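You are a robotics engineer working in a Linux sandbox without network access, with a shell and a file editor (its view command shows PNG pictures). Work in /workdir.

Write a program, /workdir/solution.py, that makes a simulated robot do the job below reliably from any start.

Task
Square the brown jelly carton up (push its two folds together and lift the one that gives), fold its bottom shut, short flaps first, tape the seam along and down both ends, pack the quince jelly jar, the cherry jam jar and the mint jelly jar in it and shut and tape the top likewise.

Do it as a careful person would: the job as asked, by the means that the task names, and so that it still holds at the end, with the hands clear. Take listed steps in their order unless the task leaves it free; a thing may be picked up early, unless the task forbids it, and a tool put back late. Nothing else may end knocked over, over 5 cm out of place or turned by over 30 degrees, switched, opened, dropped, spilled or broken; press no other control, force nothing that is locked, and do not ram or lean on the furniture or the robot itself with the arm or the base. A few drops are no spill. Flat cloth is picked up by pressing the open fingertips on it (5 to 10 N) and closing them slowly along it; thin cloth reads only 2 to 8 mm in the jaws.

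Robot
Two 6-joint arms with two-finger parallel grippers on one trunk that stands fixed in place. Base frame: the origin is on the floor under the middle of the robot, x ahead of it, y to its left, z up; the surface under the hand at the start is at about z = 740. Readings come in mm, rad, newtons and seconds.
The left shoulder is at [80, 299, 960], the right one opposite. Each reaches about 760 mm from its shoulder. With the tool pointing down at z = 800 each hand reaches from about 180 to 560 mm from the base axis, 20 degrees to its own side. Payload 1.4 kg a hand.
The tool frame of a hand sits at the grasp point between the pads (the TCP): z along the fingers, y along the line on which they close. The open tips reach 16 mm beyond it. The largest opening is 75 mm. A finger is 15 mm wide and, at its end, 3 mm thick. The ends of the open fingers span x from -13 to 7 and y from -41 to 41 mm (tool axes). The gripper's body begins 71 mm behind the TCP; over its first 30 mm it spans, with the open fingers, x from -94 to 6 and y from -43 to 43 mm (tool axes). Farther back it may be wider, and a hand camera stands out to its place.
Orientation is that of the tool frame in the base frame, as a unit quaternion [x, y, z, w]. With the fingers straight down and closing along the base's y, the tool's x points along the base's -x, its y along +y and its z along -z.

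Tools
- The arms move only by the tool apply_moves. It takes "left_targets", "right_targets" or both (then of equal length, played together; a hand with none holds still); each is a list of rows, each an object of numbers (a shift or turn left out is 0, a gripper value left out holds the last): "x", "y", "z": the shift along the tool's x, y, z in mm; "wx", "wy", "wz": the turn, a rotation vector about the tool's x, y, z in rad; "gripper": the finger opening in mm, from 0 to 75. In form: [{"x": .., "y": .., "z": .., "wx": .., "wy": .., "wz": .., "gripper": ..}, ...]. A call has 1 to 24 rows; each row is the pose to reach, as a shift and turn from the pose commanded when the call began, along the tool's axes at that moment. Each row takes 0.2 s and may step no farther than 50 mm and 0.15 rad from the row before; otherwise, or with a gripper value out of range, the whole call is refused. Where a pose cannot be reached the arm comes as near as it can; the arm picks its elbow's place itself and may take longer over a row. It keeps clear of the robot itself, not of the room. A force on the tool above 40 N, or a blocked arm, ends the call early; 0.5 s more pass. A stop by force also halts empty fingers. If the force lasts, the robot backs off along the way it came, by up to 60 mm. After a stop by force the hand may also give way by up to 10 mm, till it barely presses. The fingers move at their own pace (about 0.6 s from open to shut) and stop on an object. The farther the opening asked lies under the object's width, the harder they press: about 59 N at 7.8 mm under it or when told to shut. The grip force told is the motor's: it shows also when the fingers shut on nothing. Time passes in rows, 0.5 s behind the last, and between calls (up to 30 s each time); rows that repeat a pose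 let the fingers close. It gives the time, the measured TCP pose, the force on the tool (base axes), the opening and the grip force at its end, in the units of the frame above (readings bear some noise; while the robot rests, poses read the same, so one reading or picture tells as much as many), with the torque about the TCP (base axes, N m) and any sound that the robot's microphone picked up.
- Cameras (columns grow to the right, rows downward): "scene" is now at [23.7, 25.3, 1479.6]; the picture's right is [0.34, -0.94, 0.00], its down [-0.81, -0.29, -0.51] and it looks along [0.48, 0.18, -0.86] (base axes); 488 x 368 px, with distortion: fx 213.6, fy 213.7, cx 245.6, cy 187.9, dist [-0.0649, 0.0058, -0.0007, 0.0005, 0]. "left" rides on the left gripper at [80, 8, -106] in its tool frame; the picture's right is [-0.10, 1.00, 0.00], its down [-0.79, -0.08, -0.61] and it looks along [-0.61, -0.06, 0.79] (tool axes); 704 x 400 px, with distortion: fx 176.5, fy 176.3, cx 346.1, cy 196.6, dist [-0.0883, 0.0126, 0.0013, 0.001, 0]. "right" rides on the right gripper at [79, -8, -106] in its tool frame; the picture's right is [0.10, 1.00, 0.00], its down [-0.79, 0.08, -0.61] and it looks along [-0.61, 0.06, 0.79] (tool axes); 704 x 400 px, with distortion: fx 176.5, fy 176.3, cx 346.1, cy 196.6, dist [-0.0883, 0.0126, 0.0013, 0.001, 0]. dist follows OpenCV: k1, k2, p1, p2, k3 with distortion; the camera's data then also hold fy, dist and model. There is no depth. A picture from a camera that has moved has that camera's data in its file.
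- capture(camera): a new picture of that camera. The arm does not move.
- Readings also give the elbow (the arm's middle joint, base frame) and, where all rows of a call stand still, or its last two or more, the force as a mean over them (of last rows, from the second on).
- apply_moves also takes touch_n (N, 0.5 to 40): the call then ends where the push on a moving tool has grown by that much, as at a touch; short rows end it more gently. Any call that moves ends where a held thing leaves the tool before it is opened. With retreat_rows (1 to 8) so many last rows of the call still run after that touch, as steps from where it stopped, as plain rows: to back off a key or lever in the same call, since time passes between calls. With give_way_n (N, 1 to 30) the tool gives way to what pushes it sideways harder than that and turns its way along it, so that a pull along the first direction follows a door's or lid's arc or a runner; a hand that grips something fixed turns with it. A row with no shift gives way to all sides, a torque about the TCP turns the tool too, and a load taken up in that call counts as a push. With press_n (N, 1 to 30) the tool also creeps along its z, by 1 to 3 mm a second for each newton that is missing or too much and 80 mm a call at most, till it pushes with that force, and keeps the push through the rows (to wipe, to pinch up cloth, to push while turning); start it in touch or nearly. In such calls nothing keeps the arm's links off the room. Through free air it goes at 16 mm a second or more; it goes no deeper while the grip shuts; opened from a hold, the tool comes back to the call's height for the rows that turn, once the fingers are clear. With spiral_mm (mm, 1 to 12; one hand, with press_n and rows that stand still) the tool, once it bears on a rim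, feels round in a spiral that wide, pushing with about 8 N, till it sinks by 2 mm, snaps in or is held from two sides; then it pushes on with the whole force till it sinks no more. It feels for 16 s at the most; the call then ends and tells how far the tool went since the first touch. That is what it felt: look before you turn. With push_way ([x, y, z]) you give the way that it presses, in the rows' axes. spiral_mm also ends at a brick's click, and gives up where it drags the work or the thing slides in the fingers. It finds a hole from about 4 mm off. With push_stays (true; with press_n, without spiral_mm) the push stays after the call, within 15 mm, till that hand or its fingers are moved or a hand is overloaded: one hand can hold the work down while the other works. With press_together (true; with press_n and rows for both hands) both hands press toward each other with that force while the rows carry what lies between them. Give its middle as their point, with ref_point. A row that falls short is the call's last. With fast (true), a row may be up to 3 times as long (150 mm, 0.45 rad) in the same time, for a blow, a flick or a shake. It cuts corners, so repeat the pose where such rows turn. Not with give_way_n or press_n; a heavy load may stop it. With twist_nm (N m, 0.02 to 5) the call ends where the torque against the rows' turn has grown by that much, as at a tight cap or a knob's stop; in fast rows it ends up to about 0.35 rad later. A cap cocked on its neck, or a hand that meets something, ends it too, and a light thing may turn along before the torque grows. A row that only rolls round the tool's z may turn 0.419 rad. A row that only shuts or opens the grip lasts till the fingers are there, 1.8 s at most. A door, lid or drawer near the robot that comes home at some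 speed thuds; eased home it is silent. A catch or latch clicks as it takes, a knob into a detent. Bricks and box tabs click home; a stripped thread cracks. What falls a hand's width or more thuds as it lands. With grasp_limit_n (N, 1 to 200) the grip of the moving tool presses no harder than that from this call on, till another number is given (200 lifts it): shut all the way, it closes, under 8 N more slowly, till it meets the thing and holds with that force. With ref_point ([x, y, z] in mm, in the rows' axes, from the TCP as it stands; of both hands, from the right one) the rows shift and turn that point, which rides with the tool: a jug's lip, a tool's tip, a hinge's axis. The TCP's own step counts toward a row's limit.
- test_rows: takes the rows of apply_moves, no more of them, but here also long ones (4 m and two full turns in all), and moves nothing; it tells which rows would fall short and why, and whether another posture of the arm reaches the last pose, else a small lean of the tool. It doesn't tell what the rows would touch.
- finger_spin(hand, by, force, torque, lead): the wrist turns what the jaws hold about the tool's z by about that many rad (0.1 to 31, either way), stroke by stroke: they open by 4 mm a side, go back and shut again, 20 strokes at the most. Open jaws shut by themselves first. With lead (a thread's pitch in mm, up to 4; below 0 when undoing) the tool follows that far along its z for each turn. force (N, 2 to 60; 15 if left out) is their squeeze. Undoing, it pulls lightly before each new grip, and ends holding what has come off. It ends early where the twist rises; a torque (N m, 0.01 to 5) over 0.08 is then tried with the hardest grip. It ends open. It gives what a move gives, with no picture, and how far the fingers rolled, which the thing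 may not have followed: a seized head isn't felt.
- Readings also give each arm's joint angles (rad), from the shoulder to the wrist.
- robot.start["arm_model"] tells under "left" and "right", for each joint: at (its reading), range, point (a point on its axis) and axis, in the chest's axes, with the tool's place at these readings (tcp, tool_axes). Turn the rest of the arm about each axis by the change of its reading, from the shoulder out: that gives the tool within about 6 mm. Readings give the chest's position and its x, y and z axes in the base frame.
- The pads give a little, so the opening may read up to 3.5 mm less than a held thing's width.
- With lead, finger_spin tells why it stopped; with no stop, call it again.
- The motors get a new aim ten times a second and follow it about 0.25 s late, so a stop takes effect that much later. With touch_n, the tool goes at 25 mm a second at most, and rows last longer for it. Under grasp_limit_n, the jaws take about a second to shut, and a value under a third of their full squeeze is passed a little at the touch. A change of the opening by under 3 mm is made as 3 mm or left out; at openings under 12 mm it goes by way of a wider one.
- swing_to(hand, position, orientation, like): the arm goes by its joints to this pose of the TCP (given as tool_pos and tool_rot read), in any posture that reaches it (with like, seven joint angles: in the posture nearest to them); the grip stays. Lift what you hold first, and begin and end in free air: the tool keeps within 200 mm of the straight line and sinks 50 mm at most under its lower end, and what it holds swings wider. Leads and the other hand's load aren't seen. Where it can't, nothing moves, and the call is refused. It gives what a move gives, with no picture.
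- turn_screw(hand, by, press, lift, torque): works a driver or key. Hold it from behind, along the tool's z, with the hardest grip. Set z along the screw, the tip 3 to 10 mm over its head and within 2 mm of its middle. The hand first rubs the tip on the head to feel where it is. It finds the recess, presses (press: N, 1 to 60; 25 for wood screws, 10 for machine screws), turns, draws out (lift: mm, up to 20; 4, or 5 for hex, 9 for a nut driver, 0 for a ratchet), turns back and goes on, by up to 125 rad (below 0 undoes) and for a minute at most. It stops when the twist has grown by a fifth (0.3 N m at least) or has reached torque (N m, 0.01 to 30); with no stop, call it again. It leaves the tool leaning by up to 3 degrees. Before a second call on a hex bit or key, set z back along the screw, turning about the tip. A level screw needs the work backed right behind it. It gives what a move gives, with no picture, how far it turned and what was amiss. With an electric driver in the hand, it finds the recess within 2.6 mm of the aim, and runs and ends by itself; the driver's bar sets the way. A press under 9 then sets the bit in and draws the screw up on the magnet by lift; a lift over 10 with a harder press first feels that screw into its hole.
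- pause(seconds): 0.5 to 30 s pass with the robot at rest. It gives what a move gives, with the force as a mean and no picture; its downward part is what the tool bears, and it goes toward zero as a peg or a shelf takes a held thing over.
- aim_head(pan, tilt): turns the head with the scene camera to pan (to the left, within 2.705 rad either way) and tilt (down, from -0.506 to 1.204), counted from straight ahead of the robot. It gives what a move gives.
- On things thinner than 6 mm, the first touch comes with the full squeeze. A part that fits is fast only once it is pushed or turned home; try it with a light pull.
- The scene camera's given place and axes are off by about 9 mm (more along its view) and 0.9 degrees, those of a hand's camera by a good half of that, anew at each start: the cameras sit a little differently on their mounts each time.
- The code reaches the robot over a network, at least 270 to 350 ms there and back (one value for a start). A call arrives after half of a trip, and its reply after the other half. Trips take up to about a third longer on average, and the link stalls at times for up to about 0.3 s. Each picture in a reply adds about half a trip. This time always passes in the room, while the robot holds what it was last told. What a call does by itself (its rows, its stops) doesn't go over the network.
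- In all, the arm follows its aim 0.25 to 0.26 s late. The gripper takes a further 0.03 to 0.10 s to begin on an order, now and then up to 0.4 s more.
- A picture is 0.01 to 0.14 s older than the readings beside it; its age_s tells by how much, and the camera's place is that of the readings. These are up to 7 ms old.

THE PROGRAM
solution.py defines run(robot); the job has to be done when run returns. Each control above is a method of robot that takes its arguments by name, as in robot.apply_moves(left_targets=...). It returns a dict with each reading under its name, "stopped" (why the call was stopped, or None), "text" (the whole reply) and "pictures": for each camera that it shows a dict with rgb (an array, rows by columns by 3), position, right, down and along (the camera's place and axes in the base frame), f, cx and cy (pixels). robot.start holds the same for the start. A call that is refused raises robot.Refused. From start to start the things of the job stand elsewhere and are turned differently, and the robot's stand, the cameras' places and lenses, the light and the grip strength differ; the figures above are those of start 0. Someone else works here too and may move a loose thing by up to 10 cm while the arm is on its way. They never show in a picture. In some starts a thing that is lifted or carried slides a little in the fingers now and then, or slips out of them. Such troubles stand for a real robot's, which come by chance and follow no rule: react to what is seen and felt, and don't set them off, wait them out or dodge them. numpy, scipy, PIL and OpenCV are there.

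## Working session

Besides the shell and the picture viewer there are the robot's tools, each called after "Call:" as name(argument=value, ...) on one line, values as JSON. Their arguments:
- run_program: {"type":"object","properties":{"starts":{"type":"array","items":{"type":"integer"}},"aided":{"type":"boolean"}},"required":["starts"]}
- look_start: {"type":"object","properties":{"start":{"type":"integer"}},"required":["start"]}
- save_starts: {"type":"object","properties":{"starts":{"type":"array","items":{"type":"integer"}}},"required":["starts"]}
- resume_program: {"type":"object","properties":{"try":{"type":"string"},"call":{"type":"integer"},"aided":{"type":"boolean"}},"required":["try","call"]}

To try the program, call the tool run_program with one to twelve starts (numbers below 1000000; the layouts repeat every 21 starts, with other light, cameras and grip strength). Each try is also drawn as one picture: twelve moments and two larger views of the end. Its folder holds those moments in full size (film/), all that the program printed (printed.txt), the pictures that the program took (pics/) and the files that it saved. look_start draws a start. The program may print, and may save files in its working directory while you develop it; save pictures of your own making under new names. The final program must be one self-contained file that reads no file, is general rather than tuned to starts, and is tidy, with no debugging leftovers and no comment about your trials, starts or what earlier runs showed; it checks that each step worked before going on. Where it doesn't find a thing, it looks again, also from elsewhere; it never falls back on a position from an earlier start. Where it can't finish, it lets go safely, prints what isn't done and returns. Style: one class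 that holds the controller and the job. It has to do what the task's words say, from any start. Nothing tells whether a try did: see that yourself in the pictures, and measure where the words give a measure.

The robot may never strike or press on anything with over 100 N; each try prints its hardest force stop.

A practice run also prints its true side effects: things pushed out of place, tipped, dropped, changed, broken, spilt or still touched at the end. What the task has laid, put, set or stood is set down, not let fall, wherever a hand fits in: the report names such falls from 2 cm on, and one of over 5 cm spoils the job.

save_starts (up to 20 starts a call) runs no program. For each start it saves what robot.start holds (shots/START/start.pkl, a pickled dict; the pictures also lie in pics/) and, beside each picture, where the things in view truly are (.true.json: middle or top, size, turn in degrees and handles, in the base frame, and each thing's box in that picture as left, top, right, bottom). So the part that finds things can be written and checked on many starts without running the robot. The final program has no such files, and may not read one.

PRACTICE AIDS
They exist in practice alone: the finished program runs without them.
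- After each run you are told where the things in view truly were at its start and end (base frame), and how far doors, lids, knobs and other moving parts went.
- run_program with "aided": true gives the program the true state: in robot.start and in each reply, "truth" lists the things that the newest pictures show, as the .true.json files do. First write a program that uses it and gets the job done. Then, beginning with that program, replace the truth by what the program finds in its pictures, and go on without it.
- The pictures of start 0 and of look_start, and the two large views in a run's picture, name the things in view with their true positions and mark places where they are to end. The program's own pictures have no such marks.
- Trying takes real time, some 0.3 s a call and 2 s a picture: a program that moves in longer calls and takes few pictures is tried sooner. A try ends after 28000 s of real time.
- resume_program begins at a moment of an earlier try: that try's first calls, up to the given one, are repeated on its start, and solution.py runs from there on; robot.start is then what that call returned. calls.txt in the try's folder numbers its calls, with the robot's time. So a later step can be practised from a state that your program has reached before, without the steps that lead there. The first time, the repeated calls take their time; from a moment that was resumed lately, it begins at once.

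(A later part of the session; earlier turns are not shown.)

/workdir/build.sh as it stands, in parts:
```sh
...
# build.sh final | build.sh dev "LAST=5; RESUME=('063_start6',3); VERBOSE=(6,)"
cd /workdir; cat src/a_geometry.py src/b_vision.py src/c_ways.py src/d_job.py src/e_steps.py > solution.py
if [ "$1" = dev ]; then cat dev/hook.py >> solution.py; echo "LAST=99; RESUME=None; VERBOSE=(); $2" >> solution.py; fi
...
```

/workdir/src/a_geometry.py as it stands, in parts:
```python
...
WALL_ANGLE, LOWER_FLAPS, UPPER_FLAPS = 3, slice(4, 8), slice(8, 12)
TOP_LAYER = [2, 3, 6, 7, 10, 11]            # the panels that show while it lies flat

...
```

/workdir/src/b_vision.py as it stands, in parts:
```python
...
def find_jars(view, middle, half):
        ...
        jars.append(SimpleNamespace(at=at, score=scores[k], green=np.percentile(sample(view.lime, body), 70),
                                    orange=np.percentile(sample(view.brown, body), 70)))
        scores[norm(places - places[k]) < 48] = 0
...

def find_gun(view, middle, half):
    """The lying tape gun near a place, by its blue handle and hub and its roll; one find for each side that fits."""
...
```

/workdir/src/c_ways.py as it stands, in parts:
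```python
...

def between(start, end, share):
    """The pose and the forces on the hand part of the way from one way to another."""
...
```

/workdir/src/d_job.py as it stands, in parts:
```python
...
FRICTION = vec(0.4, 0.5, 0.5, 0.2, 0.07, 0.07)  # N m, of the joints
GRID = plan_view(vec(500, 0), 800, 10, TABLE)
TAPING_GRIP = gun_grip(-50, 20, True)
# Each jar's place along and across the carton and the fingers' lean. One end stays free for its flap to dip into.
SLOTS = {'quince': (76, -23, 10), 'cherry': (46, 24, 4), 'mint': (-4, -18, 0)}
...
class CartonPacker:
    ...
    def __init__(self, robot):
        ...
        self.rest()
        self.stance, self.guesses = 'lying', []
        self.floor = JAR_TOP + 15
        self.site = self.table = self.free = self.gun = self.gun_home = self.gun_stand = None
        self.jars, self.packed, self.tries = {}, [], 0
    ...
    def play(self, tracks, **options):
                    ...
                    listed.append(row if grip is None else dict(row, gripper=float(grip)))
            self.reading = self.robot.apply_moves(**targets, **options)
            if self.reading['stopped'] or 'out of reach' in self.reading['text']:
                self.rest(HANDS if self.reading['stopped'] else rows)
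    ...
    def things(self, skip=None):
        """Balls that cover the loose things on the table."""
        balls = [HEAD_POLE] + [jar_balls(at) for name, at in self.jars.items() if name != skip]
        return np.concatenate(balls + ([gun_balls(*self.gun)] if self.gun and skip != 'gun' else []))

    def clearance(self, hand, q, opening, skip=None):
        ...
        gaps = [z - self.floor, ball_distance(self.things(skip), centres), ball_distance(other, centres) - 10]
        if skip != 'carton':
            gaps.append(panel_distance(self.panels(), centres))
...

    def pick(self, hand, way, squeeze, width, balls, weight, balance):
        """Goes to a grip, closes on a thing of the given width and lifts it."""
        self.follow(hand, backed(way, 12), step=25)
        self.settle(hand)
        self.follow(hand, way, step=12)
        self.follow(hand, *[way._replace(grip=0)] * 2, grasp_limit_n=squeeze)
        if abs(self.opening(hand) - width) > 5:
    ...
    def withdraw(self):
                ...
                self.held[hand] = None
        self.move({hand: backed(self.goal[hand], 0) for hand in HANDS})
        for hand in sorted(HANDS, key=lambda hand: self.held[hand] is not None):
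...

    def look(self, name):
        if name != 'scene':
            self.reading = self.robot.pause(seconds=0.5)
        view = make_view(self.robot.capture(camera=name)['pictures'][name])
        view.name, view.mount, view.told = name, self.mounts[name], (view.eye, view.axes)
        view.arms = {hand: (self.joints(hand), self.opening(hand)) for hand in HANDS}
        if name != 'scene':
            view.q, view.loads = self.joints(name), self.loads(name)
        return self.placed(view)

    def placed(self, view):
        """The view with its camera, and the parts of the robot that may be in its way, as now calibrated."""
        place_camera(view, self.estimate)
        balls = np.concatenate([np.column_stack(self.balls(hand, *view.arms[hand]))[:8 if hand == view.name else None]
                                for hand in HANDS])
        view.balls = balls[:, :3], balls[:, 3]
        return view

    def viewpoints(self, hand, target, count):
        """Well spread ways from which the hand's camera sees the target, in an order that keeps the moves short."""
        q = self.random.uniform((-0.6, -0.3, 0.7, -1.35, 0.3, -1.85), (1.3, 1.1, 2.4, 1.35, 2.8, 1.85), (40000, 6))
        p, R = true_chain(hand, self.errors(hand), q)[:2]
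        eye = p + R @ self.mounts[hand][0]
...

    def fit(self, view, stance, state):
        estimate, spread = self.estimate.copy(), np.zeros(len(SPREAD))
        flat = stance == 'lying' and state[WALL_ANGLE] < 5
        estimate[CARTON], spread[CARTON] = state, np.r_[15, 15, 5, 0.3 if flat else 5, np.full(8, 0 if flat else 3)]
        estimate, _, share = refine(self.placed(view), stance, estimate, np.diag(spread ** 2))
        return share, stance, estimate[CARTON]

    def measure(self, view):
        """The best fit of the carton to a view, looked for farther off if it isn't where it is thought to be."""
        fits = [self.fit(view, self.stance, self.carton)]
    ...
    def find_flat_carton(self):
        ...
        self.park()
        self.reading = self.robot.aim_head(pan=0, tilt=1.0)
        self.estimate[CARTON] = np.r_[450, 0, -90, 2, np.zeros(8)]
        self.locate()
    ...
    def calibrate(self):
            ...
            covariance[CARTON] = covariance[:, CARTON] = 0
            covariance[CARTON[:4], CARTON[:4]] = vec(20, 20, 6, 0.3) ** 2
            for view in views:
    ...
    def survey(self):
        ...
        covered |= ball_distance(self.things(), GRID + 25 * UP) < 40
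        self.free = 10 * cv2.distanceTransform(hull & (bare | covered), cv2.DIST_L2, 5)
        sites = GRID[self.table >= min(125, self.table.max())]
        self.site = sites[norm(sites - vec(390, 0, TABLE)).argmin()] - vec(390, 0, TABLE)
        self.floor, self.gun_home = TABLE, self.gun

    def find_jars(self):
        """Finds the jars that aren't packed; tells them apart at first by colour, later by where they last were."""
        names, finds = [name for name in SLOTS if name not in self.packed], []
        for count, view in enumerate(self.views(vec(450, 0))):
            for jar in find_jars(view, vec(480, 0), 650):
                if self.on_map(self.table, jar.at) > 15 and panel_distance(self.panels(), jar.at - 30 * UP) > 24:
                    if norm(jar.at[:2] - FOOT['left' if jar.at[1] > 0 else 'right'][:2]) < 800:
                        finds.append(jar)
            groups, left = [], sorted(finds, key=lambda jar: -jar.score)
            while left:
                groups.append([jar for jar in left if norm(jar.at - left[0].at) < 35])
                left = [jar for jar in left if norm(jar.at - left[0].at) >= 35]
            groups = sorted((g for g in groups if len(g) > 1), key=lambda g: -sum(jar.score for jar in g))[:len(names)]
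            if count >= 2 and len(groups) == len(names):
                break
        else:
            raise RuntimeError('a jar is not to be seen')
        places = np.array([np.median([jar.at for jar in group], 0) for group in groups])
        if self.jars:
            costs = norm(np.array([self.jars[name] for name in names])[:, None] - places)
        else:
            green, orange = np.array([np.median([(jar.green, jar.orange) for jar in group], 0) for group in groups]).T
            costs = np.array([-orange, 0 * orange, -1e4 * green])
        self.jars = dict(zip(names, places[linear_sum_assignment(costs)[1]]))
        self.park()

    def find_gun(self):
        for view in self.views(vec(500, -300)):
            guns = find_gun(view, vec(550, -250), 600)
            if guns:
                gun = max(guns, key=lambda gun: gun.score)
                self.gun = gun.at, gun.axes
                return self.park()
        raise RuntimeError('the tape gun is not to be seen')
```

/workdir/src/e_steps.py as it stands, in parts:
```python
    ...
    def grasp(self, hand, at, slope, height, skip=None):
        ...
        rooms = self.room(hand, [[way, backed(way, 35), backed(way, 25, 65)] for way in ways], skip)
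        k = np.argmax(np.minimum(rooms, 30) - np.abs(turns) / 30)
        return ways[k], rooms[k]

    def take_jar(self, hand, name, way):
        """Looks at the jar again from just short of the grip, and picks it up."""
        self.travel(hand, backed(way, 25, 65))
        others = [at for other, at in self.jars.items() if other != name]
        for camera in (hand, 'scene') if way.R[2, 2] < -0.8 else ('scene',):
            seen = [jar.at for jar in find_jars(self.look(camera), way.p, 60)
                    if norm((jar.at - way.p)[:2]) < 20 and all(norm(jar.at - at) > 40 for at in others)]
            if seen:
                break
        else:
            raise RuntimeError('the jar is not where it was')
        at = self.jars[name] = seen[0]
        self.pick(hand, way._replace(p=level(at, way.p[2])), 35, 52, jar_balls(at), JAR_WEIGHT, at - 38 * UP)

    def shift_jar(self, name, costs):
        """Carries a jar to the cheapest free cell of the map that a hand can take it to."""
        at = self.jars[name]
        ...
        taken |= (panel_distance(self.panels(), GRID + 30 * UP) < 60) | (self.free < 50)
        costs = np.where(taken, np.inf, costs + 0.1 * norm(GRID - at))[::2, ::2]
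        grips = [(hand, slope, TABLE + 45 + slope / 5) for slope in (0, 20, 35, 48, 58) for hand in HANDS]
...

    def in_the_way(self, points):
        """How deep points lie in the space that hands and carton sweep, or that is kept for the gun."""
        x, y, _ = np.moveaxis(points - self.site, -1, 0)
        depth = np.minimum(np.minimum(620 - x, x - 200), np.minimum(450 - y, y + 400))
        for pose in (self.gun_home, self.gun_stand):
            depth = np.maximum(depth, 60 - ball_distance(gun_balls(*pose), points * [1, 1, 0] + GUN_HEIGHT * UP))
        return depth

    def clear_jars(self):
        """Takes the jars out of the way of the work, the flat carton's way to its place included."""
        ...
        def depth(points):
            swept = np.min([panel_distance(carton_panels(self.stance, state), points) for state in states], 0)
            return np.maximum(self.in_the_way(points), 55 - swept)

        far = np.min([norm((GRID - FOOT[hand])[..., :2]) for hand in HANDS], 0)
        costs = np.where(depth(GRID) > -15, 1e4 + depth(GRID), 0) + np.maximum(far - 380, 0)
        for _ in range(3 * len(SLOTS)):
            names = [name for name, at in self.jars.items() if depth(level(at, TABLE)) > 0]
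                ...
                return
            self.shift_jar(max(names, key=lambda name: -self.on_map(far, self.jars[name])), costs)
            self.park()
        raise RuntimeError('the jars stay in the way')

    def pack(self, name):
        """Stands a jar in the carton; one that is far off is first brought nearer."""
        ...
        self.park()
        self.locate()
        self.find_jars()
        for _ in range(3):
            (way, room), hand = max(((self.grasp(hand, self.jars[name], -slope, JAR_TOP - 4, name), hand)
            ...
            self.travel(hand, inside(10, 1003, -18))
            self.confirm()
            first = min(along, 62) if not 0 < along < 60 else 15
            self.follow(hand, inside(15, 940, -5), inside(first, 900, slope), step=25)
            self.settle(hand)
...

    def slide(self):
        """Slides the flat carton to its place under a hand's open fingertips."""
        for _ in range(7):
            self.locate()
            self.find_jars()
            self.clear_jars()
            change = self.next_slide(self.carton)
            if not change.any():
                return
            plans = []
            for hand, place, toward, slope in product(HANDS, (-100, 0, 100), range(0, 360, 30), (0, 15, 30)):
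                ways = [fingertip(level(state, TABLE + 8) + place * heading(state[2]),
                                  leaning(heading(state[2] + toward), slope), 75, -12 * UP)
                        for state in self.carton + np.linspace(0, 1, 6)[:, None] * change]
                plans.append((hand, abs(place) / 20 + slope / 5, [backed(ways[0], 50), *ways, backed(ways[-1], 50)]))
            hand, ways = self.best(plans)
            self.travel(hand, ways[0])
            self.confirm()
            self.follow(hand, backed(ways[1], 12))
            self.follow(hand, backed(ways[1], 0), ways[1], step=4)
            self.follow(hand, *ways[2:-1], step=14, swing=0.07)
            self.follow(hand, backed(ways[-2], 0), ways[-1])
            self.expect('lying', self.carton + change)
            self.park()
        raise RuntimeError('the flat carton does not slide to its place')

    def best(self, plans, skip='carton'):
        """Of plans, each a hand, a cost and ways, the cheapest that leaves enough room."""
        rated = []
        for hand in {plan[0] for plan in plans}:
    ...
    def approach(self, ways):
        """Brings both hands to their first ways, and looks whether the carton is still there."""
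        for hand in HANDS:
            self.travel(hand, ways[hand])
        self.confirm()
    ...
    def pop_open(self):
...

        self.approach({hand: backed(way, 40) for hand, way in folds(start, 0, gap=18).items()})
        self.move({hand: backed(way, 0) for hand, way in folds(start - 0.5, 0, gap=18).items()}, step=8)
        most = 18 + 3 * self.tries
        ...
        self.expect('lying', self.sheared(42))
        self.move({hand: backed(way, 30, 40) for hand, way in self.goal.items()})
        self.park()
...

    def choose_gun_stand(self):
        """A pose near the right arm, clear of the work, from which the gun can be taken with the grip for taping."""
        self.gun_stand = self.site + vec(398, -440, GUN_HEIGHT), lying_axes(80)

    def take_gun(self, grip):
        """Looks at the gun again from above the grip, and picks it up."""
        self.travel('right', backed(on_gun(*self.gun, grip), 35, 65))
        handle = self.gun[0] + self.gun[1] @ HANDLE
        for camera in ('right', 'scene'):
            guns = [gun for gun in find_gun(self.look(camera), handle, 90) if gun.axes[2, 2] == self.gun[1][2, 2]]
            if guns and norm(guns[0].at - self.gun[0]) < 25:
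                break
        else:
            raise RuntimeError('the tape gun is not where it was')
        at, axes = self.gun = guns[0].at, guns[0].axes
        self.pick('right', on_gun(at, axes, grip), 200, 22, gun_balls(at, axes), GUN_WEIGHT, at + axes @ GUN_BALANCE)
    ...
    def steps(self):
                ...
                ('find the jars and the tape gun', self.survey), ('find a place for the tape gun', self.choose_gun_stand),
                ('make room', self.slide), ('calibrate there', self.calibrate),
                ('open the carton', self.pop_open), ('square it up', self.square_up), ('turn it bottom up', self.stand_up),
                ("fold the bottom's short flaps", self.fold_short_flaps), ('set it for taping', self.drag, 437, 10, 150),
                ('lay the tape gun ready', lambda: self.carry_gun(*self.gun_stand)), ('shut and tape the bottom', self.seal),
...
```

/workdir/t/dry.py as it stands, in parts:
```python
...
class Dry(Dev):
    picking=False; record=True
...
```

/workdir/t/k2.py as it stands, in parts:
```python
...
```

```bash
cd /workdir && python3 - <<'E'
def sub(f,a,b,n=1):
    s=open('src/'+f).read(); assert s.count(a)>=1,(f,a); open('src/'+f,'w').write(s.replace(a,b) if n==0 else s.replace(a,b,n))
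def between(f,a,b,new):
    s=open('src/'+f).read(); i=s.index(a); j=s.index(b,i); open('src/'+f,'w').write(s[:i]+new+s[j:])
open('t/ed.py','w').write('''
def sub(f,a,b,n=1):
    s=open('/workdir/src/'+f).read(); assert s.count(a)>=1,(f,a); open('/workdir/src/'+f,'w').write(s.replace(a,b) if n==0 else s.replace(a,b,n))
def between(f,a,b,new):
    s=open('/workdir/src/'+f).read(); i=s.index(a); j=s.index(b,i); open('/workdir/src/'+f,'w').write(s[:i]+new+s[j:])
''')
D='d_job.py'; Ef='e_steps.py'
sub(D,"self.stance, self.guesses = 'lying', []","self.stance, self.guesses, self.pictures = 'lying', [], {}")
sub(D,"            self.reading = self.robot.apply_moves(**targets, **options)\n","            self.reading, self.pictures = self.robot.apply_moves(**targets, **options), {}\n")
between(D,"    def pick(self","        self.follow(hand, *[way._replace(grip=0)]",'''    def pick(self, hand, way, squeeze, width, balls, weight, balance):
        """Goes to a grip, closes on a thing of the given width and lifts it."""
        self.follow(hand, backed(way, 0, 52), step=15)
        self.settle(hand)
        self.follow(hand, way, step=11)
''')
between(D,"    def look(self","    def viewpoints",'''    def look(self, name):
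        """A camera's view; a new picture is taken if the robot has moved since the last."""
        if name not in self.pictures:
            if name != 'scene':
                self.reading = self.robot.pause(seconds=0.5)
            self.pictures[name] = view = make_view(self.robot.capture(camera=name)['pictures'][name])
            view.name, view.told = name, (view.eye, view.axes)
            view.arms = {hand: (self.joints(hand), self.opening(hand)) for hand in HANDS}
            if name != 'scene':
                view.q, view.loads = self.joints(name), self.loads(name)
        return self.placed(self.pictures[name])

    def placed(self, view):
        """The view with its camera, and the parts of the robot that may be in its way, as now calibrated."""
        view.mount = self.mounts[view.name]
        place_camera(view, self.estimate)
        balls = np.concatenate([np.column_stack(self.balls(hand, *view.arms[hand]))[:8 if hand == view.name else None]
                                for hand in HANDS])
        view.balls = balls[:, :3], balls[:, 3]
        return view

''')
between(D,"    def fit(self","    def measure",'''    def fit(self, view, stance, state):
        estimate, spread = self.estimate.copy(), np.zeros(len(SPREAD))
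        estimate[CARTON], spread[CARTON] = state, np.r_[15, 15, 5, 5, np.full(8, 3)]
        if stance == 'lying' and state[WALL_ANGLE] < 5:
            estimate[CARTON[WALL_ANGLE]], spread[CARTON[WALL_ANGLE:]] = FLAT, 0
        estimate, _, share = refine(self.placed(view), stance, estimate, np.diag(spread ** 2))
        return share, stance, estimate[CARTON]

''')
sub(D,"np.r_[450, 0, -90, 2, np.zeros(8)]","np.r_[450, 0, -90, FLAT, np.zeros(8)]")
sub(D,"self.reading = self.robot.aim_head(pan=0, tilt=1.0)","self.reading, self.pictures = self.robot.aim_head(pan=0, tilt=1.0), {}")
sub('a_geometry.py',"TOP_LAYER = [2, 3, 6, 7, 10, 11]            # the panels that show while it lies flat","FLAT, TOP_LAYER = 2, [2, 3, 6, 7, 10, 11]   # the walls' angle, and the panels that show, while it lies flat")
sub(D,'''            self.confirm()
            before, covariance''','''            self.confirm()
            self.mounts[hand] = camera_mount(views[1:])
            before, covariance''')
sub(D,"covariance[CARTON[:4], CARTON[:4]] = vec(20, 20, 6, 0.3) ** 2","covariance[CARTON[:3], CARTON[:3]] = vec(20, 20, 6) ** 2")
sub(D,'''        self.free = 10 * cv2.distanceTransform(hull & (bare | covered), cv2.DIST_L2, 5)
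''','''        self.free = 10 * cv2.distanceTransform(hull & (bare | covered), cv2.DIST_L2, 5)
        self.hidden = ~in_sight(self.look('scene'), GRID + 72 * UP)
''')
sub(D,"self.site = self.table = self.free = self.gun","self.site = self.table = self.free = self.hidden = self.gun")
between(D,"    def find_jars(self","    def find_gun",'''    def find_jars(self):
        """Finds the jars that aren't packed; tells them apart at first by colour, later by where they last were."""
        names, finds = [name for name in SLOTS if name not in self.packed], []

        def known(group):
            return any(norm(group[0].at - at) < 25 for at in self.jars.values())

        for count, view in enumerate(self.views(vec(450, 0)) if names else ()):
            finds += [jar for jar in find_jars(view, vec(480, 0), 650) if jar.slant < 2.3
                      and self.on_map(self.table, jar.at) > 15 and panel_distance(self.panels(), jar.at - 30 * UP) > 24]
            groups, left = [], sorted(finds, key=lambda jar: jar.slant)
            while left:
                groups.append([jar for jar in left if norm(jar.at - left[0].at) < 35])
                left = [jar for jar in left if norm(jar.at - left[0].at) >= 35]
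            groups = [group for group in groups if known(group) or count >= 2 and len(group) > 1]
            groups = sorted(groups, key=lambda group: -known(group) - sum(jar.score for jar in group))[:len(names)]
            if len(groups) == len(names):
                break
        else:
            if names:
                raise RuntimeError('a jar is not to be seen')
            return
        places = np.array([group[0].at for group in groups])
        if self.jars:
            costs = norm(np.array([self.jars[name] for name in names])[:, None] - places)
        else:
            green, orange = np.array([np.median([(jar.green, jar.orange) for jar in group], 0) for group in groups]).T
            costs = np.array([-orange, 0 * orange, -1e4 * green])
        self.jars = dict(zip(names, places[linear_sum_assignment(costs)[1]]))
        self.park()

''')
sub('b_vision.py',"orange=np.percentile(sample(view.brown, body), 70)))","orange=np.percentile(sample(view.brown, body), 70),\n                                    slant=norm((at - view.eye)[:2]) / (view.eye[2] - JAR_TOP)))")
sub(D,'''        raise RuntimeError('the tape gun is not to be seen')
''','''        raise RuntimeError('the tape gun is not to be seen')

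    def take_stock(self):
        """Finds everything again, and clears away jars that stand in the way."""
        self.park()
        self.locate()
        self.find_jars()
        self.find_gun()
        self.clear_jars()
''')
sub(Ef,"np.argmax(np.minimum(rooms, 30) - np.abs(turns) / 30)","np.argmax(np.minimum(rooms, 22) - np.abs(turns) / 10)")  if False else None
sub(D,"np.argmax(np.minimum(rooms, 30) - np.abs(turns) / 30)","np.argmax(np.minimum(rooms, 22) - np.abs(turns) / 10)") if 'np.argmax(np.minimum(rooms, 30)' in open('src/'+D).read() else sub(Ef,"np.argmax(np.minimum(rooms, 30) - np.abs(turns) / 30)","np.argmax(np.minimum(rooms, 22) - np.abs(turns) / 10)")
between(Ef,"    def take_jar(self","    def shift_jar",'''    def take_jar(self, hand, name, way):
        """Picks a jar up, after looking at it again from just short of the grip if the hand doesn't hide it."""
        self.travel(hand, backed(way, 25, 65))
        at, upright = self.jars[name], way.R[2, 2] < -0.9
        for view in map(self.look, (hand, 'scene') if way.R[2, 2] < -0.8 else ('scene',)):
            shifts = [jar.at - at for jar in find_jars(view, at, 60) if norm(jar.at - at) < 25]
            if shifts and view.name == hand:
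                at = at + (shifts[0] if upright else (shifts[0] @ way.R[:, 1]) * way.R[:, 1])
            if shifts:
                break
        else:
            if view.name != 'scene' or upright or in_sight(view, at):
                raise RuntimeError('the jar is not where it was')
        self.pick(hand, way._replace(p=level(at, way.p[2])), 35, 52, jar_balls(at), JAR_WEIGHT, at - 38 * UP)

''')
sub(Ef,"if view.name != 'scene' or upright or in_sight(view, at):","if upright or in_sight(view, at):")
sub(Ef,"costs + 0.1 * norm(GRID - at))","costs + 150 * self.hidden + 0.1 * norm(GRID - at))")
between(Ef,"    def in_the_way(self","    def clear_jars",'''    def in_the_way(self, points):
        """How deep points lie in the space that hands and carton sweep."""
        x, y, _ = np.moveaxis(points - self.site, -1, 0)
        return np.maximum(np.minimum(155 - np.abs(x - 420), 470 - np.abs(y - 10)),
                          np.minimum(220 - np.abs(x - 420), 190 - np.abs(y)))

''')
sub(Ef,'''            return np.maximum(self.in_the_way(points), 55 - swept)
''','''            kept = ball_distance(gun_balls(*self.gun_stand), points + 29 * UP)
            return np.max([self.in_the_way(points), 55 - swept, 70 - kept], 0)
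''')
sub(Ef,'''        far = np.min([norm((GRID - FOOT[hand])[..., :2]) for hand in HANDS], 0)
        costs = np.where(depth(GRID) > -15, 1e4 + depth(GRID), 0) + np.maximum(far - 380, 0)
''','')
sub(Ef,'''            self.shift_jar(max(names, key=lambda name: -self.on_map(far, self.jars[name])), costs)
''','''            costs = np.where(depth(GRID) > -10, 1e4 + depth(GRID), 0) + np.maximum(REACH - 380, 0)
            self.shift_jar(min(names, key=lambda name: self.on_map(REACH, self.jars[name])), costs)
''')
sub(Ef,'''            far = np.min([norm((GRID - FOOT[hand])[..., :2]) for hand in HANDS], 0)
            self.shift_jar(name, np.maximum(far - 360, 0)''','''            self.shift_jar(name, np.maximum(REACH - 360, 0)''')
sub('c_ways.py' if 'GRID = plan_view' in open('src/c_ways.py').read() else D,"GRID = plan_view(vec(500, 0), 800, 10, TABLE)\n","GRID = plan_view(vec(500, 0), 800, 10, TABLE)\nREACH = np.min([norm((GRID - FOOT[hand])[..., :2]) for hand in HANDS], 0)\n")
between(Ef,"    def slide(self","    def best(self",'''    def slide(self):
        """Slides the flat carton to its place under the fingertips: one hand shifts it, both hands turn it."""
        for _ in range(7):
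            self.take_stock()
            change = self.next_slide(self.carton)
            if not change.any():
                return
            states = self.carton + np.linspace(0, 1, 7)[:, None] * change
            if change[2]:
                offset = vec(135 * sin(states[3, 2]), 105 * cos(states[3, 2]), 0)
                stages = [{hand: fingertip(level(state, TABLE + 9) + SIDE[hand] * turn(UP, state[2]) @ offset,
                                           leaning(EX, 11), 0, -7 * UP) for hand in HANDS} for state in states]
            else:
                plans = []
                for hand, place, toward, slope in product(HANDS, (-100, 0, 100), range(0, 360, 30), (0, 15, 30)):
                    ways = [fingertip(level(state, TABLE + 9) + place * heading(state[2]),
                                      leaning(heading(toward), slope), 75, -12 * UP) for state in states]
                    plans.append((hand, abs(place) / 20 + slope / 5, [backed(ways[0], 50), *ways, backed(ways[-1], 50)]))
                hand, ways = self.best(plans)
                stages = [{hand: way} for way in ways[1:-1]]
            self.approach(raised(stages[0], 50))
            self.move(raised(stages[0], 12))
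            self.move(raised(stages[0], 0), stages[0], step=4)
            self.expect('lying', states[-1])
            self.move(*stages[1:], step=12)
            self.move(raised(stages[-1], 0), raised(stages[-1], 50))
        raise RuntimeError('the flat carton does not slide to its place')

''')
sub(Ef,'''        """Brings both hands to their first ways, and looks whether the carton is still there."""
        for hand in HANDS:
            self.travel(hand, ways[hand])''','''        """Brings the hands to their first ways, and looks whether the carton is still there."""
        for hand, way in ways.items():
            self.travel(hand, way)''')
sub('c_ways.py','''def between(start''','''def raised(ways, up, back=0):
    return {hand: backed(way, up, back) for hand, way in ways.items()}


def between(start''')
sub(Ef,"self.approach({hand: backed(way, 40) for hand, way in folds(start, 0, gap=18).items()})","self.approach(raised(folds(start, 0, gap=18), 40))")
sub(Ef,"self.move({hand: backed(way, 0) for hand, way in folds(start - 0.5, 0, gap=18).items()}, step=8)","self.move(raised(folds(start - 0.5, 0, gap=18), 0), step=8)")
sub(Ef,"self.move({hand: backed(way, 30, 40) for hand, way in self.goal.items()})","self.move(raised(self.goal, 30, 40))")
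sub(D,"self.move({hand: backed(self.goal[hand], 0) for hand in HANDS})","self.move(raised(self.goal, 0))")
sub(Ef,'''            self.travel(hand, ways[0])
            self.confirm()
            self.follow(hand, ways[1])''','''            self.approach({hand: ways[0]})
            self.follow(hand, ways[1])''')
sub(Ef,'''        self.park()
        self.locate()
        if self.carton[WALL_ANGLE] > 25:''','''        self.take_stock()
        if self.carton[WALL_ANGLE] > 25:''')
sub(Ef,'''        self.park()
        self.locate()
        start = self.carton[WALL_ANGLE]''','''        self.take_stock()
        start = self.carton[WALL_ANGLE]''')
sub(Ef,'''        self.locate()
        if self.stance == 'lying':
            middle''','''        self.take_stock()
        if self.stance == 'lying':
            middle''')
sub(Ef,'''        self.park()
        self.locate()
        if self.stance == 'stilted':''','''        self.take_stock()
        if self.stance == 'stilted':''')
sub(Ef,'''        self.park()
        self.locate()
        self.find_gun()
        middle, d, i''','''        self.take_stock()
        self.carry_gun(*self.gun_stand)
        middle, d, i''')
between(Ef,"    def choose_gun_stand","    def take_gun",'''    def choose_gun_stand(self):
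        """Finds a pose for the gun, out of the way of the work, from which it can be taken with the grip for taping."""
        spots = GRID[::2, ::2][((self.free > 55) & (norm((GRID - FOOT['right'])[..., :2]) < 600))[::2, ::2]]
        poses = [(level(spot, GUN_HEIGHT), lying_axes(yaw)) for spot in spots for yaw in range(-60, 121, 15)]
        balls = np.array([gun_balls(*pose)[:, :3] for pose in poses])
        costs = np.maximum(self.in_the_way(balls).max(1), 0) + np.maximum(35 - self.on_map(self.table, balls), 0).mean(1)
        poses = [(poses[k], costs[k]) for k in np.argsort(costs)[:1500]]
        grips = [on_gun(*pose, TAPING_GRIP) for pose, _ in poses]
        rooms = self.room('right', [[grip, backed(grip, 35, 65)] for grip in grips], 'all')
        k = np.argmax(np.minimum(rooms, 25) - 1e3 * (rooms < 5) - [cost for _, cost in poses])
        if rooms[k] < 5:
            raise RuntimeError('there is no place for the tape gun')
        self.gun_stand = poses[k][0]

''')
sub(Ef,'''('make room', self.slide), ('calibrate there', self.calibrate),''','''('make room', self.slide), ('lay the tape gun ready', lambda: self.carry_gun(*self.gun_stand)),
                ('calibrate there', self.calibrate),''')
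sub(Ef,"('lay the tape gun ready', lambda: self.carry_gun(*self.gun_stand)), ('shut and tape the bottom'","('shut and tape the bottom'")
sub(D,'''        balls = [HEAD_POLE] + [jar_balls(at) for name, at in self.jars.items() if name != skip]
        return np.concatenate(balls + ([gun_balls(*self.gun)] if self.gun and skip != 'gun' else []))''','''        balls = {name: jar_balls(at) for name, at in self.jars.items()} | ({'gun': gun_balls(*self.gun)} if self.gun else {})
        return np.concatenate([HEAD_POLE] + [balls[name] for name in balls if skip not in (name, 'all')])''')
sub(D,"if skip != 'carton':","if skip not in ('carton', 'all'):")
E
python3 - <<'E'
s=open('/workdir/t/dry.py').read()
s=s.replace("RECORD=(6,7,8,9,10,13,17,18)","RECORD=(7,8,9,10,11,13,17,18)")
s=s.replace("def look(s,name): return None","def look(s,name): return SimpleNamespace(name=name)")
s=s.replace("J.site=vec(*site,0);","J.site=vec(*site,0); J.hidden=np.zeros(GRID.shape[:2],bool);")
s=s.replace("if s.near[0]<5 or not QUIET","if s.index==3: print('stand',s.gun_stand and (s.gun_stand[0],bearing(s.gun_stand[1][:,0]).round()))\n        if s.near[0]<5 or not QUIET")
open('/workdir/t/dry.py','w').write(s)
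E
python3 t/dry.py; python3 t/k2.py
```

```text
stand (array([ 460., -520.,  769.]), np.float64(30.0))
== 3 find a place for the tape gun 0s cpu 0.2 
  #3 pick right [ 336. -267.  785.] z [0.0, 0.0, -1.0] | 
    width 52
  #9 release right [ 240. -260.  785.] width 52
  #15 pick left [517. 249. 785.] z [0.0, -0.0, -1.0] | 
    width 52
  #21 release left [240. 240. 785.] width 52
  #27 pick left [635.   -6.  794.6] z [0.66, -0.35, -0.67] | 
    width 52
  #33 release left [360.  560.  794.6] width 52
== 4 make room 82s cpu 1.8 
  #47 pick right [ 492.8 -431.9  764. ] z [0.25, 0.04, -0.97] | 
    width 22
  #53 release right [ 425.4 -560.2  764. ] width 22
== 5 lay the tape gun ready 19s cpu 0.1 
== 7 open the carton 22s cpu 0.9 
== 8 square it up 22s cpu 0.3 
== 9 turn it bottom up 30s cpu 0.5 
== 10 fold the bottom's short flaps 21s cpu 0.2 
== 11 set it for taping 18s cpu 0.2 
  #115 pick right [ 425.4 -560.2  764. ] z [0.3, 0.17, -0.94] | 
    width 22
  #148 release right [ 425.4 -560.2  764. ] width 22
== 12 shut and tape the bottom 136s cpu 0.8 
== 13 turn the carton upright 53s cpu 0.9 
  #173 pick left [240. 240. 808.] z [-0.16, 0.05, -0.98] | 
    width 52
  #182 release left [269.  23. 814.] width 52
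== 14 pack the quince jar 24s cpu 0.2 
  #188 pick left [360. 560. 808.] z [-0.07, -0.0, -1.0] | 
    width 52
  #197 release left [299. -24. 814.] width 52
== 15 pack the cherry jar 29s cpu 0.2 
  #203 pick right [ 240. -260.  808.] z [0.0, -0.0, -1.0] | 
    width 52
  #212 release right [349.  18. 811.] width 52
== 16 pack the mint jar 28s cpu 0.2 
== 17 fold the top's short flaps 44s cpu 0.4 
== 18 set it for taping 17s cpu 0.1 
  #268 pick right [ 425.4 -560.2  764. ] z [0.3, 0.17, -0.94] | 
    width 22
  #301 release right [ 425.4 -560.2  764. ] width 22
== 19 shut and tape the top 159s cpu 1.3 
  #307 pick right [ 425.4 -560.2  764. ] z [0.22, 0.13, -0.97] | 
    width 22
  #313 release right [ 492.8 -431.9  764. ] width 22
== 20 put the tape gun back 19s cpu 0.1 
== 21 take the hands clear 0s cpu 0.0 
728.1999999999998
        |    |    |    |    |    |    |    |    |    |    |   
 680 .........................................................
 650 .........................................................
 620 .........................................................
 590 .........................................................
 560 .........................................................
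 530 ........33333333333.....................2222222..........
 500 ......333333343388332.................88222222222........
 470 .....33333444448888888.............888888422222222.......
 440 .....3333344448888888888.333...ccc8888888882222222.......
 410 .......333444488888888888333..ccccc8888888842222.........
 380 ........333344888888888888....ccccc888888884422..........
 350 ........333334888888888888.....ccc8888888884222..........
 320 ........333334888888888888.....8888888888882222..........
 290 ...........333488888...............4488888.222...........
 260 .........................................................
 230 .........................................................
 200 .........................................................
 170 .........................................................
```

```bash
cd /workdir && ./build.sh dev "VERBOSE=(7,8,9,12,19)"
```

```text
1890 solution.py
```

Call:
run_program(starts=[6,0,1,14], aided=true)

```text
start 6: the program ran to its end; ended at 587 s after 322 calls; force stops 1, the hardest at 40 N; side effects: porch tape gun was pushed out of place; picture: runs/065_start6/film.png
truly, at the start (base frame, mm): quince jelly jar middle [517.0, 249.0, 776.0], turned 7.0 degrees; brown jelly carton inside top [435.0, 36.0, 818.0], turned -104.0 degrees; cherry jam jar middle [635.0, -6.0, 776.0], turned -33.0 degrees; mint jelly jar middle [336.0, -267.0, 776.0], turned -78.0 degrees; brown jelly carton back bottom flap middle [356.0, -99.0, 751.0], turned to 0.0 degrees (shut 90.0, open 0.0); brown jelly carton left bottom flap middle [404.0, 80.0, 748.0], turned to 0.0 degrees (shut 90.0, open 0.0); brown jelly carton back wall middle [442.0, -121.0, 751.0], turned to 178.0 degrees (shut 90.0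, open 0.0); brown jelly carton front bottom flap middle [392.0, 46.0, 742.0], turned to 0.0 degrees (shut 90.0, open 0.0); brown jelly carton left wall middle [487.0, 59.0, 748.0], turned to 2.0 degrees (shut 90.0, open 0.0); brown jelly carton back top flap middle [528.0, -142.0, 751.0], turned to 0.0 degrees (shut 90.0, open 0.0); brown jelly carton left top flap middle [569.0, 38.0, 748.0], turned to 0.0 degrees (shut 90.0, open 0.0); blue tape gun middle [539.0, -406.0, 769.0], turned 10.0 degrees
truly, at the end (base frame, mm): quince jelly jar middle [248.0, 244.0, 776.0], turned -85.0 degrees; brown jelly carton inside top [367.0, 40.0, 818.0], turned -92.0 degrees; cherry jam jar middle [357.0, 558.0, 776.0], turned 34.0 degrees; mint jelly jar middle [246.0, -255.0, 776.0], turned -52.0 degrees; blue tape gun middle [469.0, -514.0, 769.0], turned 30.0 degrees; brown jelly carton right bottom flap middle [320.0, -138.0, 771.0], turned to 0.0 degrees (shut 90.0, open 0.0); brown jelly carton right wall middle [405.0, -141.0, 771.0], turned to 22.6 degrees (shut 90.0, open 0.0); brown jelly carton back bottom flap middle [318.0, -96.0, 803.0], turned to 0.4 degrees (shut 90.0, open 0.0); brown jelly carton back wall middle [407.0, -99.0, 803.0], turned to 157.4 degrees (shut 90.0, open 0.0); brown jelly carton left bottom flap middle [328.0, 83.0, 774.0], turned to 0.2 degrees (shut 90.0, open 0.0); brown jelly carton back top flap middle [495.0, -103.0, 803.0], turned to 0.3 degrees (shut 90.0, open 0.0); brown jelly carton left wall middle [413.0, 80.0, 774.0], turned to 22.6 degrees (shut 90.0, open 0.0)
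truly, parts that move: brown jelly carton back bottom flap turns from 90 (shut) to 0 (open) degrees: 0 at the start, 0 to 0.4 on the way, 0.4 at the end; brown jelly carton left bottom flap turns from 90 (shut) to 0 (open) degrees: 0 at the start, 0 to 0.2 on the way, 0.2 at the end; brown jelly carton back wall turns from 90 (shut) to 0 (open) degrees: 178 at the start, 110.1 to 178 on the way, 157.4 at the end; brown jelly carton front bottom flap turns from 90 (shut) to 0 (open) degrees: 0 at the start, 0 to 1.1 on the way, 1.1 at the end; brown jelly carton left wall turns from 90 (shut) to 0 (open) degrees: 2 at the start, 2 to 69.9 on the way, 22.6 at the end; brown jelly carton back top flap turns from 90 (shut) to 0 (open) degrees: 0 at the start, 0 to 0.3 on the way, 0.3 at the end; brown jelly carton left top flap turns from 90 (shut) to 0 (open) degrees: 0 at the start, 0 to 0.2 on the way, 0.2 at the end; brown jelly carton front top flap turns from 90 (shut) to 0 (open) degrees: 0 at the start, 0 to 0.1 on the way, 0.1 at the end
Gave up, as stopped in row 5 (left hand): the force on the tool passed its limit at 40 N (the readings are from after the stop); the commanded pose is now the measured one. Not done: open the carton; square it up; turn it bottom up; fold the bottom's short flaps; set it for taping; shut and tape the bottom; turn the carton upright; pack the quince jar; pack the cherry jar; pack the mint jar; fold the top's short flaps; set it for taping; shut and tape the top; put the tape gun back; take the hands clear

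start 0: the program ran to its end; ended at 997 s after 517 calls; force stops 1, the hardest at 40 N; side effects: none; picture: runs/065_start0/film.png
truly, at the start (base frame, mm): quince jelly jar middle [372.0, 409.0, 776.0], turned 60.0 degrees; brown jelly carton inside top [494.0, 92.0, 818.0], turned 8.0 degrees; cherry jam jar middle [264.0, 201.0, 776.0], turned 71.0 degrees; mint jelly jar middle [477.0, -93.0, 776.0], turned 130.0 degrees; brown jelly carton left bottom flap middle [465.0, 47.0, 748.0], turned to 0.0 degrees (shut 90.0, open 0.0); brown jelly carton left wall middle [453.0, 131.0, 748.0], turned to 2.0 degrees (shut 90.0, open 0.0); brown jelly carton front bottom flap middle [500.0, 48.0, 742.0], turned to 0.0 degrees (shut 90.0, open 0.0); brown jelly carton left top flap middle [441.0, 215.0, 748.0], turned to 0.0 degrees (shut 90.0, open 0.0); brown jelly carton front top flap middle [475.0, 224.0, 742.0], turned to 0.0 degrees (shut 90.0, open 0.0); brown jelly carton back bottom flap middle [648.0, 69.0, 751.0], turned to 0.0 degrees (shut 90.0, open 0.0)
truly, at the end (base frame, mm): brown jelly carton middle [344.0, -72.0, 792.0], turned 178.0 degrees; quince jelly jar middle [272.0, 30.0, 783.0], turned 100.0 degrees; brown jelly carton inside top [346.0, 5.0, 748.0], turned 178.0 degrees; cherry jam jar middle [231.0, 265.0, 767.0], turned 6.0 degrees; mint jelly jar middle [236.0, -258.0, 776.0], turned 179.0 degrees; brown jelly carton back top flap middle [342.0, 82.0, 881.0], turned to -0.7 degrees (shut 90.0, open 0.0); brown jelly carton front top flap middle [344.0, -72.0, 881.0], turned to 0.2 degrees (shut 90.0, open 0.0); blue tape gun middle [592.0, -448.0, 769.0], turned 45.0 degrees; brown jelly carton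 back wall middle [342.0, 82.0, 792.0], turned to 92.6 degrees (shut 90.0, open 0.0); brown jelly carton right top flap middle [232.0, 8.0, 877.0], turned to 0.7 degrees (shut 90.0, open 0.0)
truly, parts that move: brown jelly carton left bottom flap turns from 90 (shut) to 0 (open) degrees: 0 at the start, 0 to 156.6 on the way, 90.4 at the end; brown jelly carton left wall turns from 90 (shut) to 0 (open) degrees: 2 at the start, 2 to 135 on the way, 87.4 at the end; brown jelly carton front bottom flap turns from 90 (shut) to 0 (open) degrees: 0 at the start, -0.1 to 90.4 on the way, 90.3 at the end; brown jelly carton left top flap turns from 90 (shut) to 0 (open) degrees: 0 at the start, 0 to 0.4 on the way, 0.2 at the end; brown jelly carton front top flap turns from 90 (shut) to 0 (open) degrees: 0 at the start, -0.3 to 1.8 on the way, 0.2 at the end; brown jelly carton back bottom flap turns from 90 (shut) to 0 (open) degrees: 0 at the start, -0.3 to 90.4 on the way, 90.2 at the end; brown jelly carton back top flap turns from 90 (shut) to 0 (open) degrees: 0 at the start, -0.7 to 1.8 on the way, -0.7 at the end; brown jelly carton back wall turns from 90 (shut) to 0 (open) degrees: 178 at the start, 45 to 178 on the way, 92.6 at the end
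Gave up, as the jar is not where it was. Not done: pack the cherry jar; pack the mint jar; fold the top's short flaps; set it for taping; shut and tape the top; put the tape gun back; take the hands clear

start 1: the program ran to its end; ended at 562 s after 304 calls; force stops 0; side effects: none; picture: runs/065_start1/film.png
truly, at the start (base frame, mm): brown jelly carton middle [520.0, -138.0, 742.0], turned -90.0 degrees; quince jelly jar middle [481.0, 163.0, 776.0], turned 170.0 degrees; brown jelly carton inside top [476.0, -138.0, 818.0], turned -90.0 degrees; cherry jam jar middle [571.0, 134.0, 776.0], turned -19.0 degrees; mint jelly jar middle [349.0, -183.0, 776.0], turned -81.0 degrees; brown jelly carton front bottom flap middle [431.0, -138.0, 742.0], turned to 0.0 degrees (shut 90.0, open 0.0); brown jelly carton back bottom flap middle [432.0, -288.0, 751.0], turned to 0.0 degrees (shut 90.0, open 0.0); brown jelly carton left bottom flap middle [435.0, -103.0, 748.0], turned to 0.0 degrees (shut 90.0, open 0.0); brown jelly carton back wall middle [521.0, -287.0, 751.0], turned to 178.0 degrees (shut 90.0, open 0.0); brown jelly carton left wall middle [520.0, -102.0, 748.0], turned to 2.0 degrees (shut 90.0, open 0.0); brown jelly carton left top flap middle [605.0, -102.0, 748.0], turned to 0.0 degrees (shut 90.0, open 0.0); brown jelly carton back top flap middle [610.0, -287.0, 751.0], turned to 0.0 degrees (shut 90.0, open 0.0)
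truly, at the end (base frame, mm): quince jelly jar middle [241.0, 282.0, 776.0], turned -38.0 degrees; brown jelly carton inside top [366.0, 132.0, 818.0], turned -92.0 degrees; cherry jam jar middle [234.0, 381.0, 776.0], turned 15.0 degrees; mint jelly jar middle [239.0, -258.0, 776.0], turned -90.0 degrees; blue tape gun middle [491.0, -566.0, 769.0], turned 29.0 degrees; brown jelly carton left bottom flap middle [327.0, 169.0, 748.0], turned to 0.1 degrees (shut 90.0, open 0.0); brown jelly carton left wall middle [412.0, 165.0, 748.0], turned to 2.0 degrees (shut 90.0, open 0.0); brown jelly carton front bottom flap middle [322.0, 134.0, 742.0], turned to 0.0 degrees (shut 90.0, open 0.0); brown jelly carton left top flap middle [497.0, 162.0, 749.0], turned to -0.3 degrees (shut 90.0, open 0.0)
truly, parts that move: brown jelly carton front bottom flap turns from 90 (shut) to 0 (open) degrees: 0 at the start, -1 to 0.2 on the way, 0 at the end; brown jelly carton back bottom flap turns from 90 (shut) to 0 (open) degrees: 0 at the start, 0 to 0 on the way, 0 at the end; brown jelly carton left bottom flap turns from 90 (shut) to 0 (open) degrees: 0 at the start, 0 to 0.1 on the way, 0.1 at the end; brown jelly carton back wall turns from 90 (shut) to 0 (open) degrees: 178 at the start, 107 to 178 on the way, 178 at the end; brown jelly carton left wall turns from 90 (shut) to 0 (open) degrees: 2 at the start, 2 to 73 on the way, 2 at the end; brown jelly carton left top flap turns from 90 (shut) to 0 (open) degrees: 0 at the start, -0.3 to 0 on the way, -0.3 at the end; brown jelly carton back top flap turns from 90 (shut) to 0 (open) degrees: 0 at the start, 0 to 0 on the way, 0 at the end; brown jelly carton front top flap turns from 90 (shut) to 0 (open) degrees: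 0 at the start, 0 to 0.6 on the way, 0.6 at the end
Gave up, as a pose is out of reach. Not done: square it up; turn it bottom up; fold the bottom's short flaps; set it for taping; shut and tape the bottom; turn the carton upright; pack the quince jar; pack the cherry jar; pack the mint jar; fold the top's short flaps; set it for taping; shut and tape the top; put the tape gun back; take the hands clear

start 14: the program ran to its end; ended at 225 s after 129 calls; force stops 0; side effects: none; picture: runs/065_start14/film.png
truly, at the start (base frame, mm): quince jelly jar middle [594.0, 201.0, 776.0], turned -83.0 degrees; brown jelly carton inside top [410.0, 52.0, 818.0], turned -179.0 degrees; cherry jam jar middle [392.0, 242.0, 776.0], turned 131.0 degrees; mint jelly jar middle [393.0, -243.0, 776.0], turned -53.0 degrees; brown jelly carton back top flap middle [261.0, -83.0, 751.0], turned to 0.0 degrees (shut 90.0, open 0.0); brown jelly carton front top flap middle [411.0, -82.0, 742.0], turned to 0.0 degrees (shut 90.0, open 0.0); brown jelly carton back wall middle [260.0, 6.0, 751.0], turned to 178.0 degrees (shut 90.0, open 0.0); brown jelly carton left top flap middle [446.0, -77.0, 748.0], turned to 0.0 degrees (shut 90.0, open 0.0); brown jelly carton back bottom flap middle [259.0, 94.0, 751.0], turned to 0.0 degrees (shut 90.0, open 0.0); brown jelly carton left wall middle [445.0, 8.0, 748.0], turned to 2.0 degrees (shut 90.0, open 0.0); brown jelly carton front bottom flap middle [409.0, 96.0, 742.0], turned to 0.0 degrees (shut 90.0, open 0.0); brown jelly carton left bottom flap middle [444.0, 93.0, 748.0], turned to 0.0 degrees (shut 90.0, open 0.0); blue tape gun middle [539.0, -406.0, 769.0], turned 10.0 degrees
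truly, at the end (base frame, mm): quince jelly jar middle [594.0, 201.0, 776.0], turned -83.0 degrees; brown jelly carton inside top [410.0, 52.0, 818.0], turned -179.0 degrees; cherry jam jar middle [251.0, 254.0, 776.0], turned 105.0 degrees; mint jelly jar middle [249.0, -252.0, 776.0], turned -71.0 degrees; blue tape gun middle [539.0, -406.0, 769.0], turned 10.0 degrees; brown jelly carton back bottom flap middle [259.0, 94.0, 751.0], turned to 0.0 degrees (shut 90.0, open 0.0); brown jelly carton back top flap middle [261.0, -83.0, 751.0], turned to 0.0 degrees (shut 90.0, open 0.0); brown jelly carton right bottom flap middle [224.0, 90.0, 744.0], turned to -0.0 degrees (shut 90.0, open 0.0); brown jelly carton right top flap middle [226.0, -80.0, 744.0], turned to -0.0 degrees (shut 90.0, open 0.0); brown jelly carton front bottom flap middle [409.0, 96.0, 742.0], turned to 0.0 degrees (shut 90.0, open 0.0); brown jelly carton front top flap middle [411.0, -82.0, 742.0], turned to 0.0 degrees (shut 90.0, open 0.0); brown jelly carton left bottom flap middle [444.0, 93.0, 748.0], turned to 0.0 degrees (shut 90.0, open 0.0)
truly, parts that move: brown jelly carton back top flap turns from 90 (shut) to 0 (open) degrees: 0 at the start, 0 to 0 on the way, 0 at the end; brown jelly carton front top flap turns from 90 (shut) to 0 (open) degrees: 0 at the start, 0 to 0 on the way, 0 at the end; brown jelly carton back wall turns from 90 (shut) to 0 (open) degrees: 178 at the start, 178 to 178 on the way, 178 at the end; brown jelly carton left top flap turns from 90 (shut) to 0 (open) degrees: 0 at the start, 0 to 0 on the way, 0 at the end; brown jelly carton back bottom flap turns from 90 (shut) to 0 (open) degrees: 0 at the start, 0 to 0 on the way, 0 at the end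; brown jelly carton left wall turns from 90 (shut) to 0 (open) degrees: 2 at the start, 2 to 2 on the way, 2 at the end; brown jelly carton front bottom flap turns from 90 (shut) to 0 (open) degrees: 0 at the start, 0 to 0 on the way, 0 at the end; brown jelly carton left bottom flap turns from 90 (shut) to 0 (open) degrees: 0 at the start, 0 to 0 on the way, 0 at the end
Gave up, as the carton has moved. Not done: make room; lay the tape gun ready; calibrate there; open the carton; square it up; turn it bottom up; fold the bottom's short flaps; set it for taping; shut and tape the bottom; turn the carton upright; pack the quince jar; pack the cherry jar; pack the mint jar; fold the top's short flaps; set it for taping; shut and tape the top; put the tape gun back; take the hands clear
```

```bash
cd /workdir; for k in 6 0 1 14; do echo "--- $k"; grep -E "^==|TROUBLE|FAILED|Error|REFUSED" runs/065_start$k/log.txt | cut -c1-170; done
```

```text
--- 6
== 0 find the carton call 0 t=0 cpu=1
== 1 calibrate call 6 t=8 cpu=1
== 2 find the jars and the tape gun call 60 t=114 cpu=4
== 3 find a place for the tape gun call 70 t=125 cpu=5
== 4 make room call 70 t=125 cpu=5
TROUBLE #178 the flat carton does not slide to its place ['slide:1349']
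== 5 lay the tape gun ready call 192 t=354 cpu=13
TROUBLE #196 the tape gun is not where it was ['<lambda>:1728', 'carry_gun:1665', 'take_gun:1652']
== 6 calibrate there call 214 t=386 cpu=15
== 7 open the carton call 268 t=487 cpu=19
TROUBLE #282 the carton stays flat ['pop_open:1410']
TROUBLE #295 the carton stays flat ['pop_open:1410']
TROUBLE #308 the carton stays flat ['pop_open:1410']
TROUBLE #315 stopped in row 5 (left hand): the force on the tool passed its limit at 40 N (the readings are from after the stop); the commanded pose is now the measured o
== END call 322 t=587
--- 0
== 0 find the carton call 0 t=0 cpu=1
== 1 calibrate call 8 t=10 cpu=1
== 2 find the jars and the tape gun call 63 t=121 cpu=5
== 3 find a place for the tape gun call 68 t=125 cpu=6
== 4 make room call 68 t=125 cpu=6
== 5 lay the tape gun ready call 139 t=255 cpu=11
== 6 calibrate there call 154 t=280 cpu=12
== 7 open the carton call 207 t=378 cpu=17
TROUBLE #213 stopped in row 5 (left hand): the force on the tool passed its limit at 40 N (the readings are from after the stop); the commanded pose is now the measured o
TROUBLE #282 the carton stays flat ['pop_open:1410']
TROUBLE #295 the carton stays flat ['pop_open:1410']
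== 8 square it up call 308 t=571 cpu=26
TROUBLE #319 the carton springs back ['square_up:1442']
== 9 turn it bottom up call 345 t=643 cpu=29
== 10 fold the bottom's short flaps call 356 t=674 cpu=29
== 11 set it for taping call 365 t=703 cpu=30
== 12 shut and tape the bottom call 373 t=724 cpu=31
== 13 turn the carton upright call 431 t=860 cpu=34
== 14 pack the quince jar call 457 t=917 cpu=35
== 15 pack the cherry jar call 474 t=945 cpu=36
TROUBLE #488 the jar is not where it was ['pack:1297', 'take_jar:1226']
TROUBLE #497 the jar is not where it was ['pack:1297', 'take_jar:1226']
TROUBLE #506 the jar is not where it was ['pack:1297', 'take_jar:1226']
TROUBLE #515 the jar is not where it was ['pack:1297', 'take_jar:1226']
== END call 517 t=996
--- 1
== 0 find the carton call 0 t=0 cpu=1
== 1 calibrate call 6 t=7 cpu=1
== 2 find the jars and the tape gun call 58 t=109 cpu=4
== 3 find a place for the tape gun call 68 t=120 cpu=5
== 4 make room call 68 t=120 cpu=5
== 5 lay the tape gun ready call 148 t=276 cpu=10
== 6 calibrate there call 162 t=299 cpu=11
== 7 open the carton call 215 t=398 cpu=15
TROUBLE #229 the carton stays flat ['pop_open:1410']
TROUBLE #242 the carton stays flat ['pop_open:1410']
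== 8 square it up call 255 t=475 cpu=19
TROUBLE #263 stopped in row 7 (right hand): the held thing left the tool; the commanded pose is now the measured one ['square_up:1436', 'follow:848', 'move:845', 'play:18
TROUBLE #288 the carton has moved ['square_up:1429', 'approach:1366', 'confirm:1094']
TROUBLE #296 a pose is out of reach ['square_up:1429', 'approach:1365', 'travel:933']
TROUBLE #302 a pose is out of reach ['square_up:1429', 'approach:1365', 'travel:933']
== END call 304 t=562
--- 14
== 0 find the carton call 0 t=0 cpu=1
== 1 calibrate call 8 t=10 cpu=1
== 2 find the jars and the tape gun call 64 t=118 cpu=5
== 3 find a place for the tape gun call 74 t=129 cpu=6
== 4 make room call 74 t=129 cpu=6
TROUBLE #106 the carton has moved ['slide:1343', 'approach:1366', 'confirm:1094']
TROUBLE #113 the carton has moved ['slide:1343', 'approach:1366', 'confirm:1094']
TROUBLE #120 the carton has moved ['slide:1343', 'approach:1366', 'confirm:1094']
TROUBLE #127 the carton has moved ['slide:1343', 'approach:1366', 'confirm:1094']
== END call 129 t=225
```

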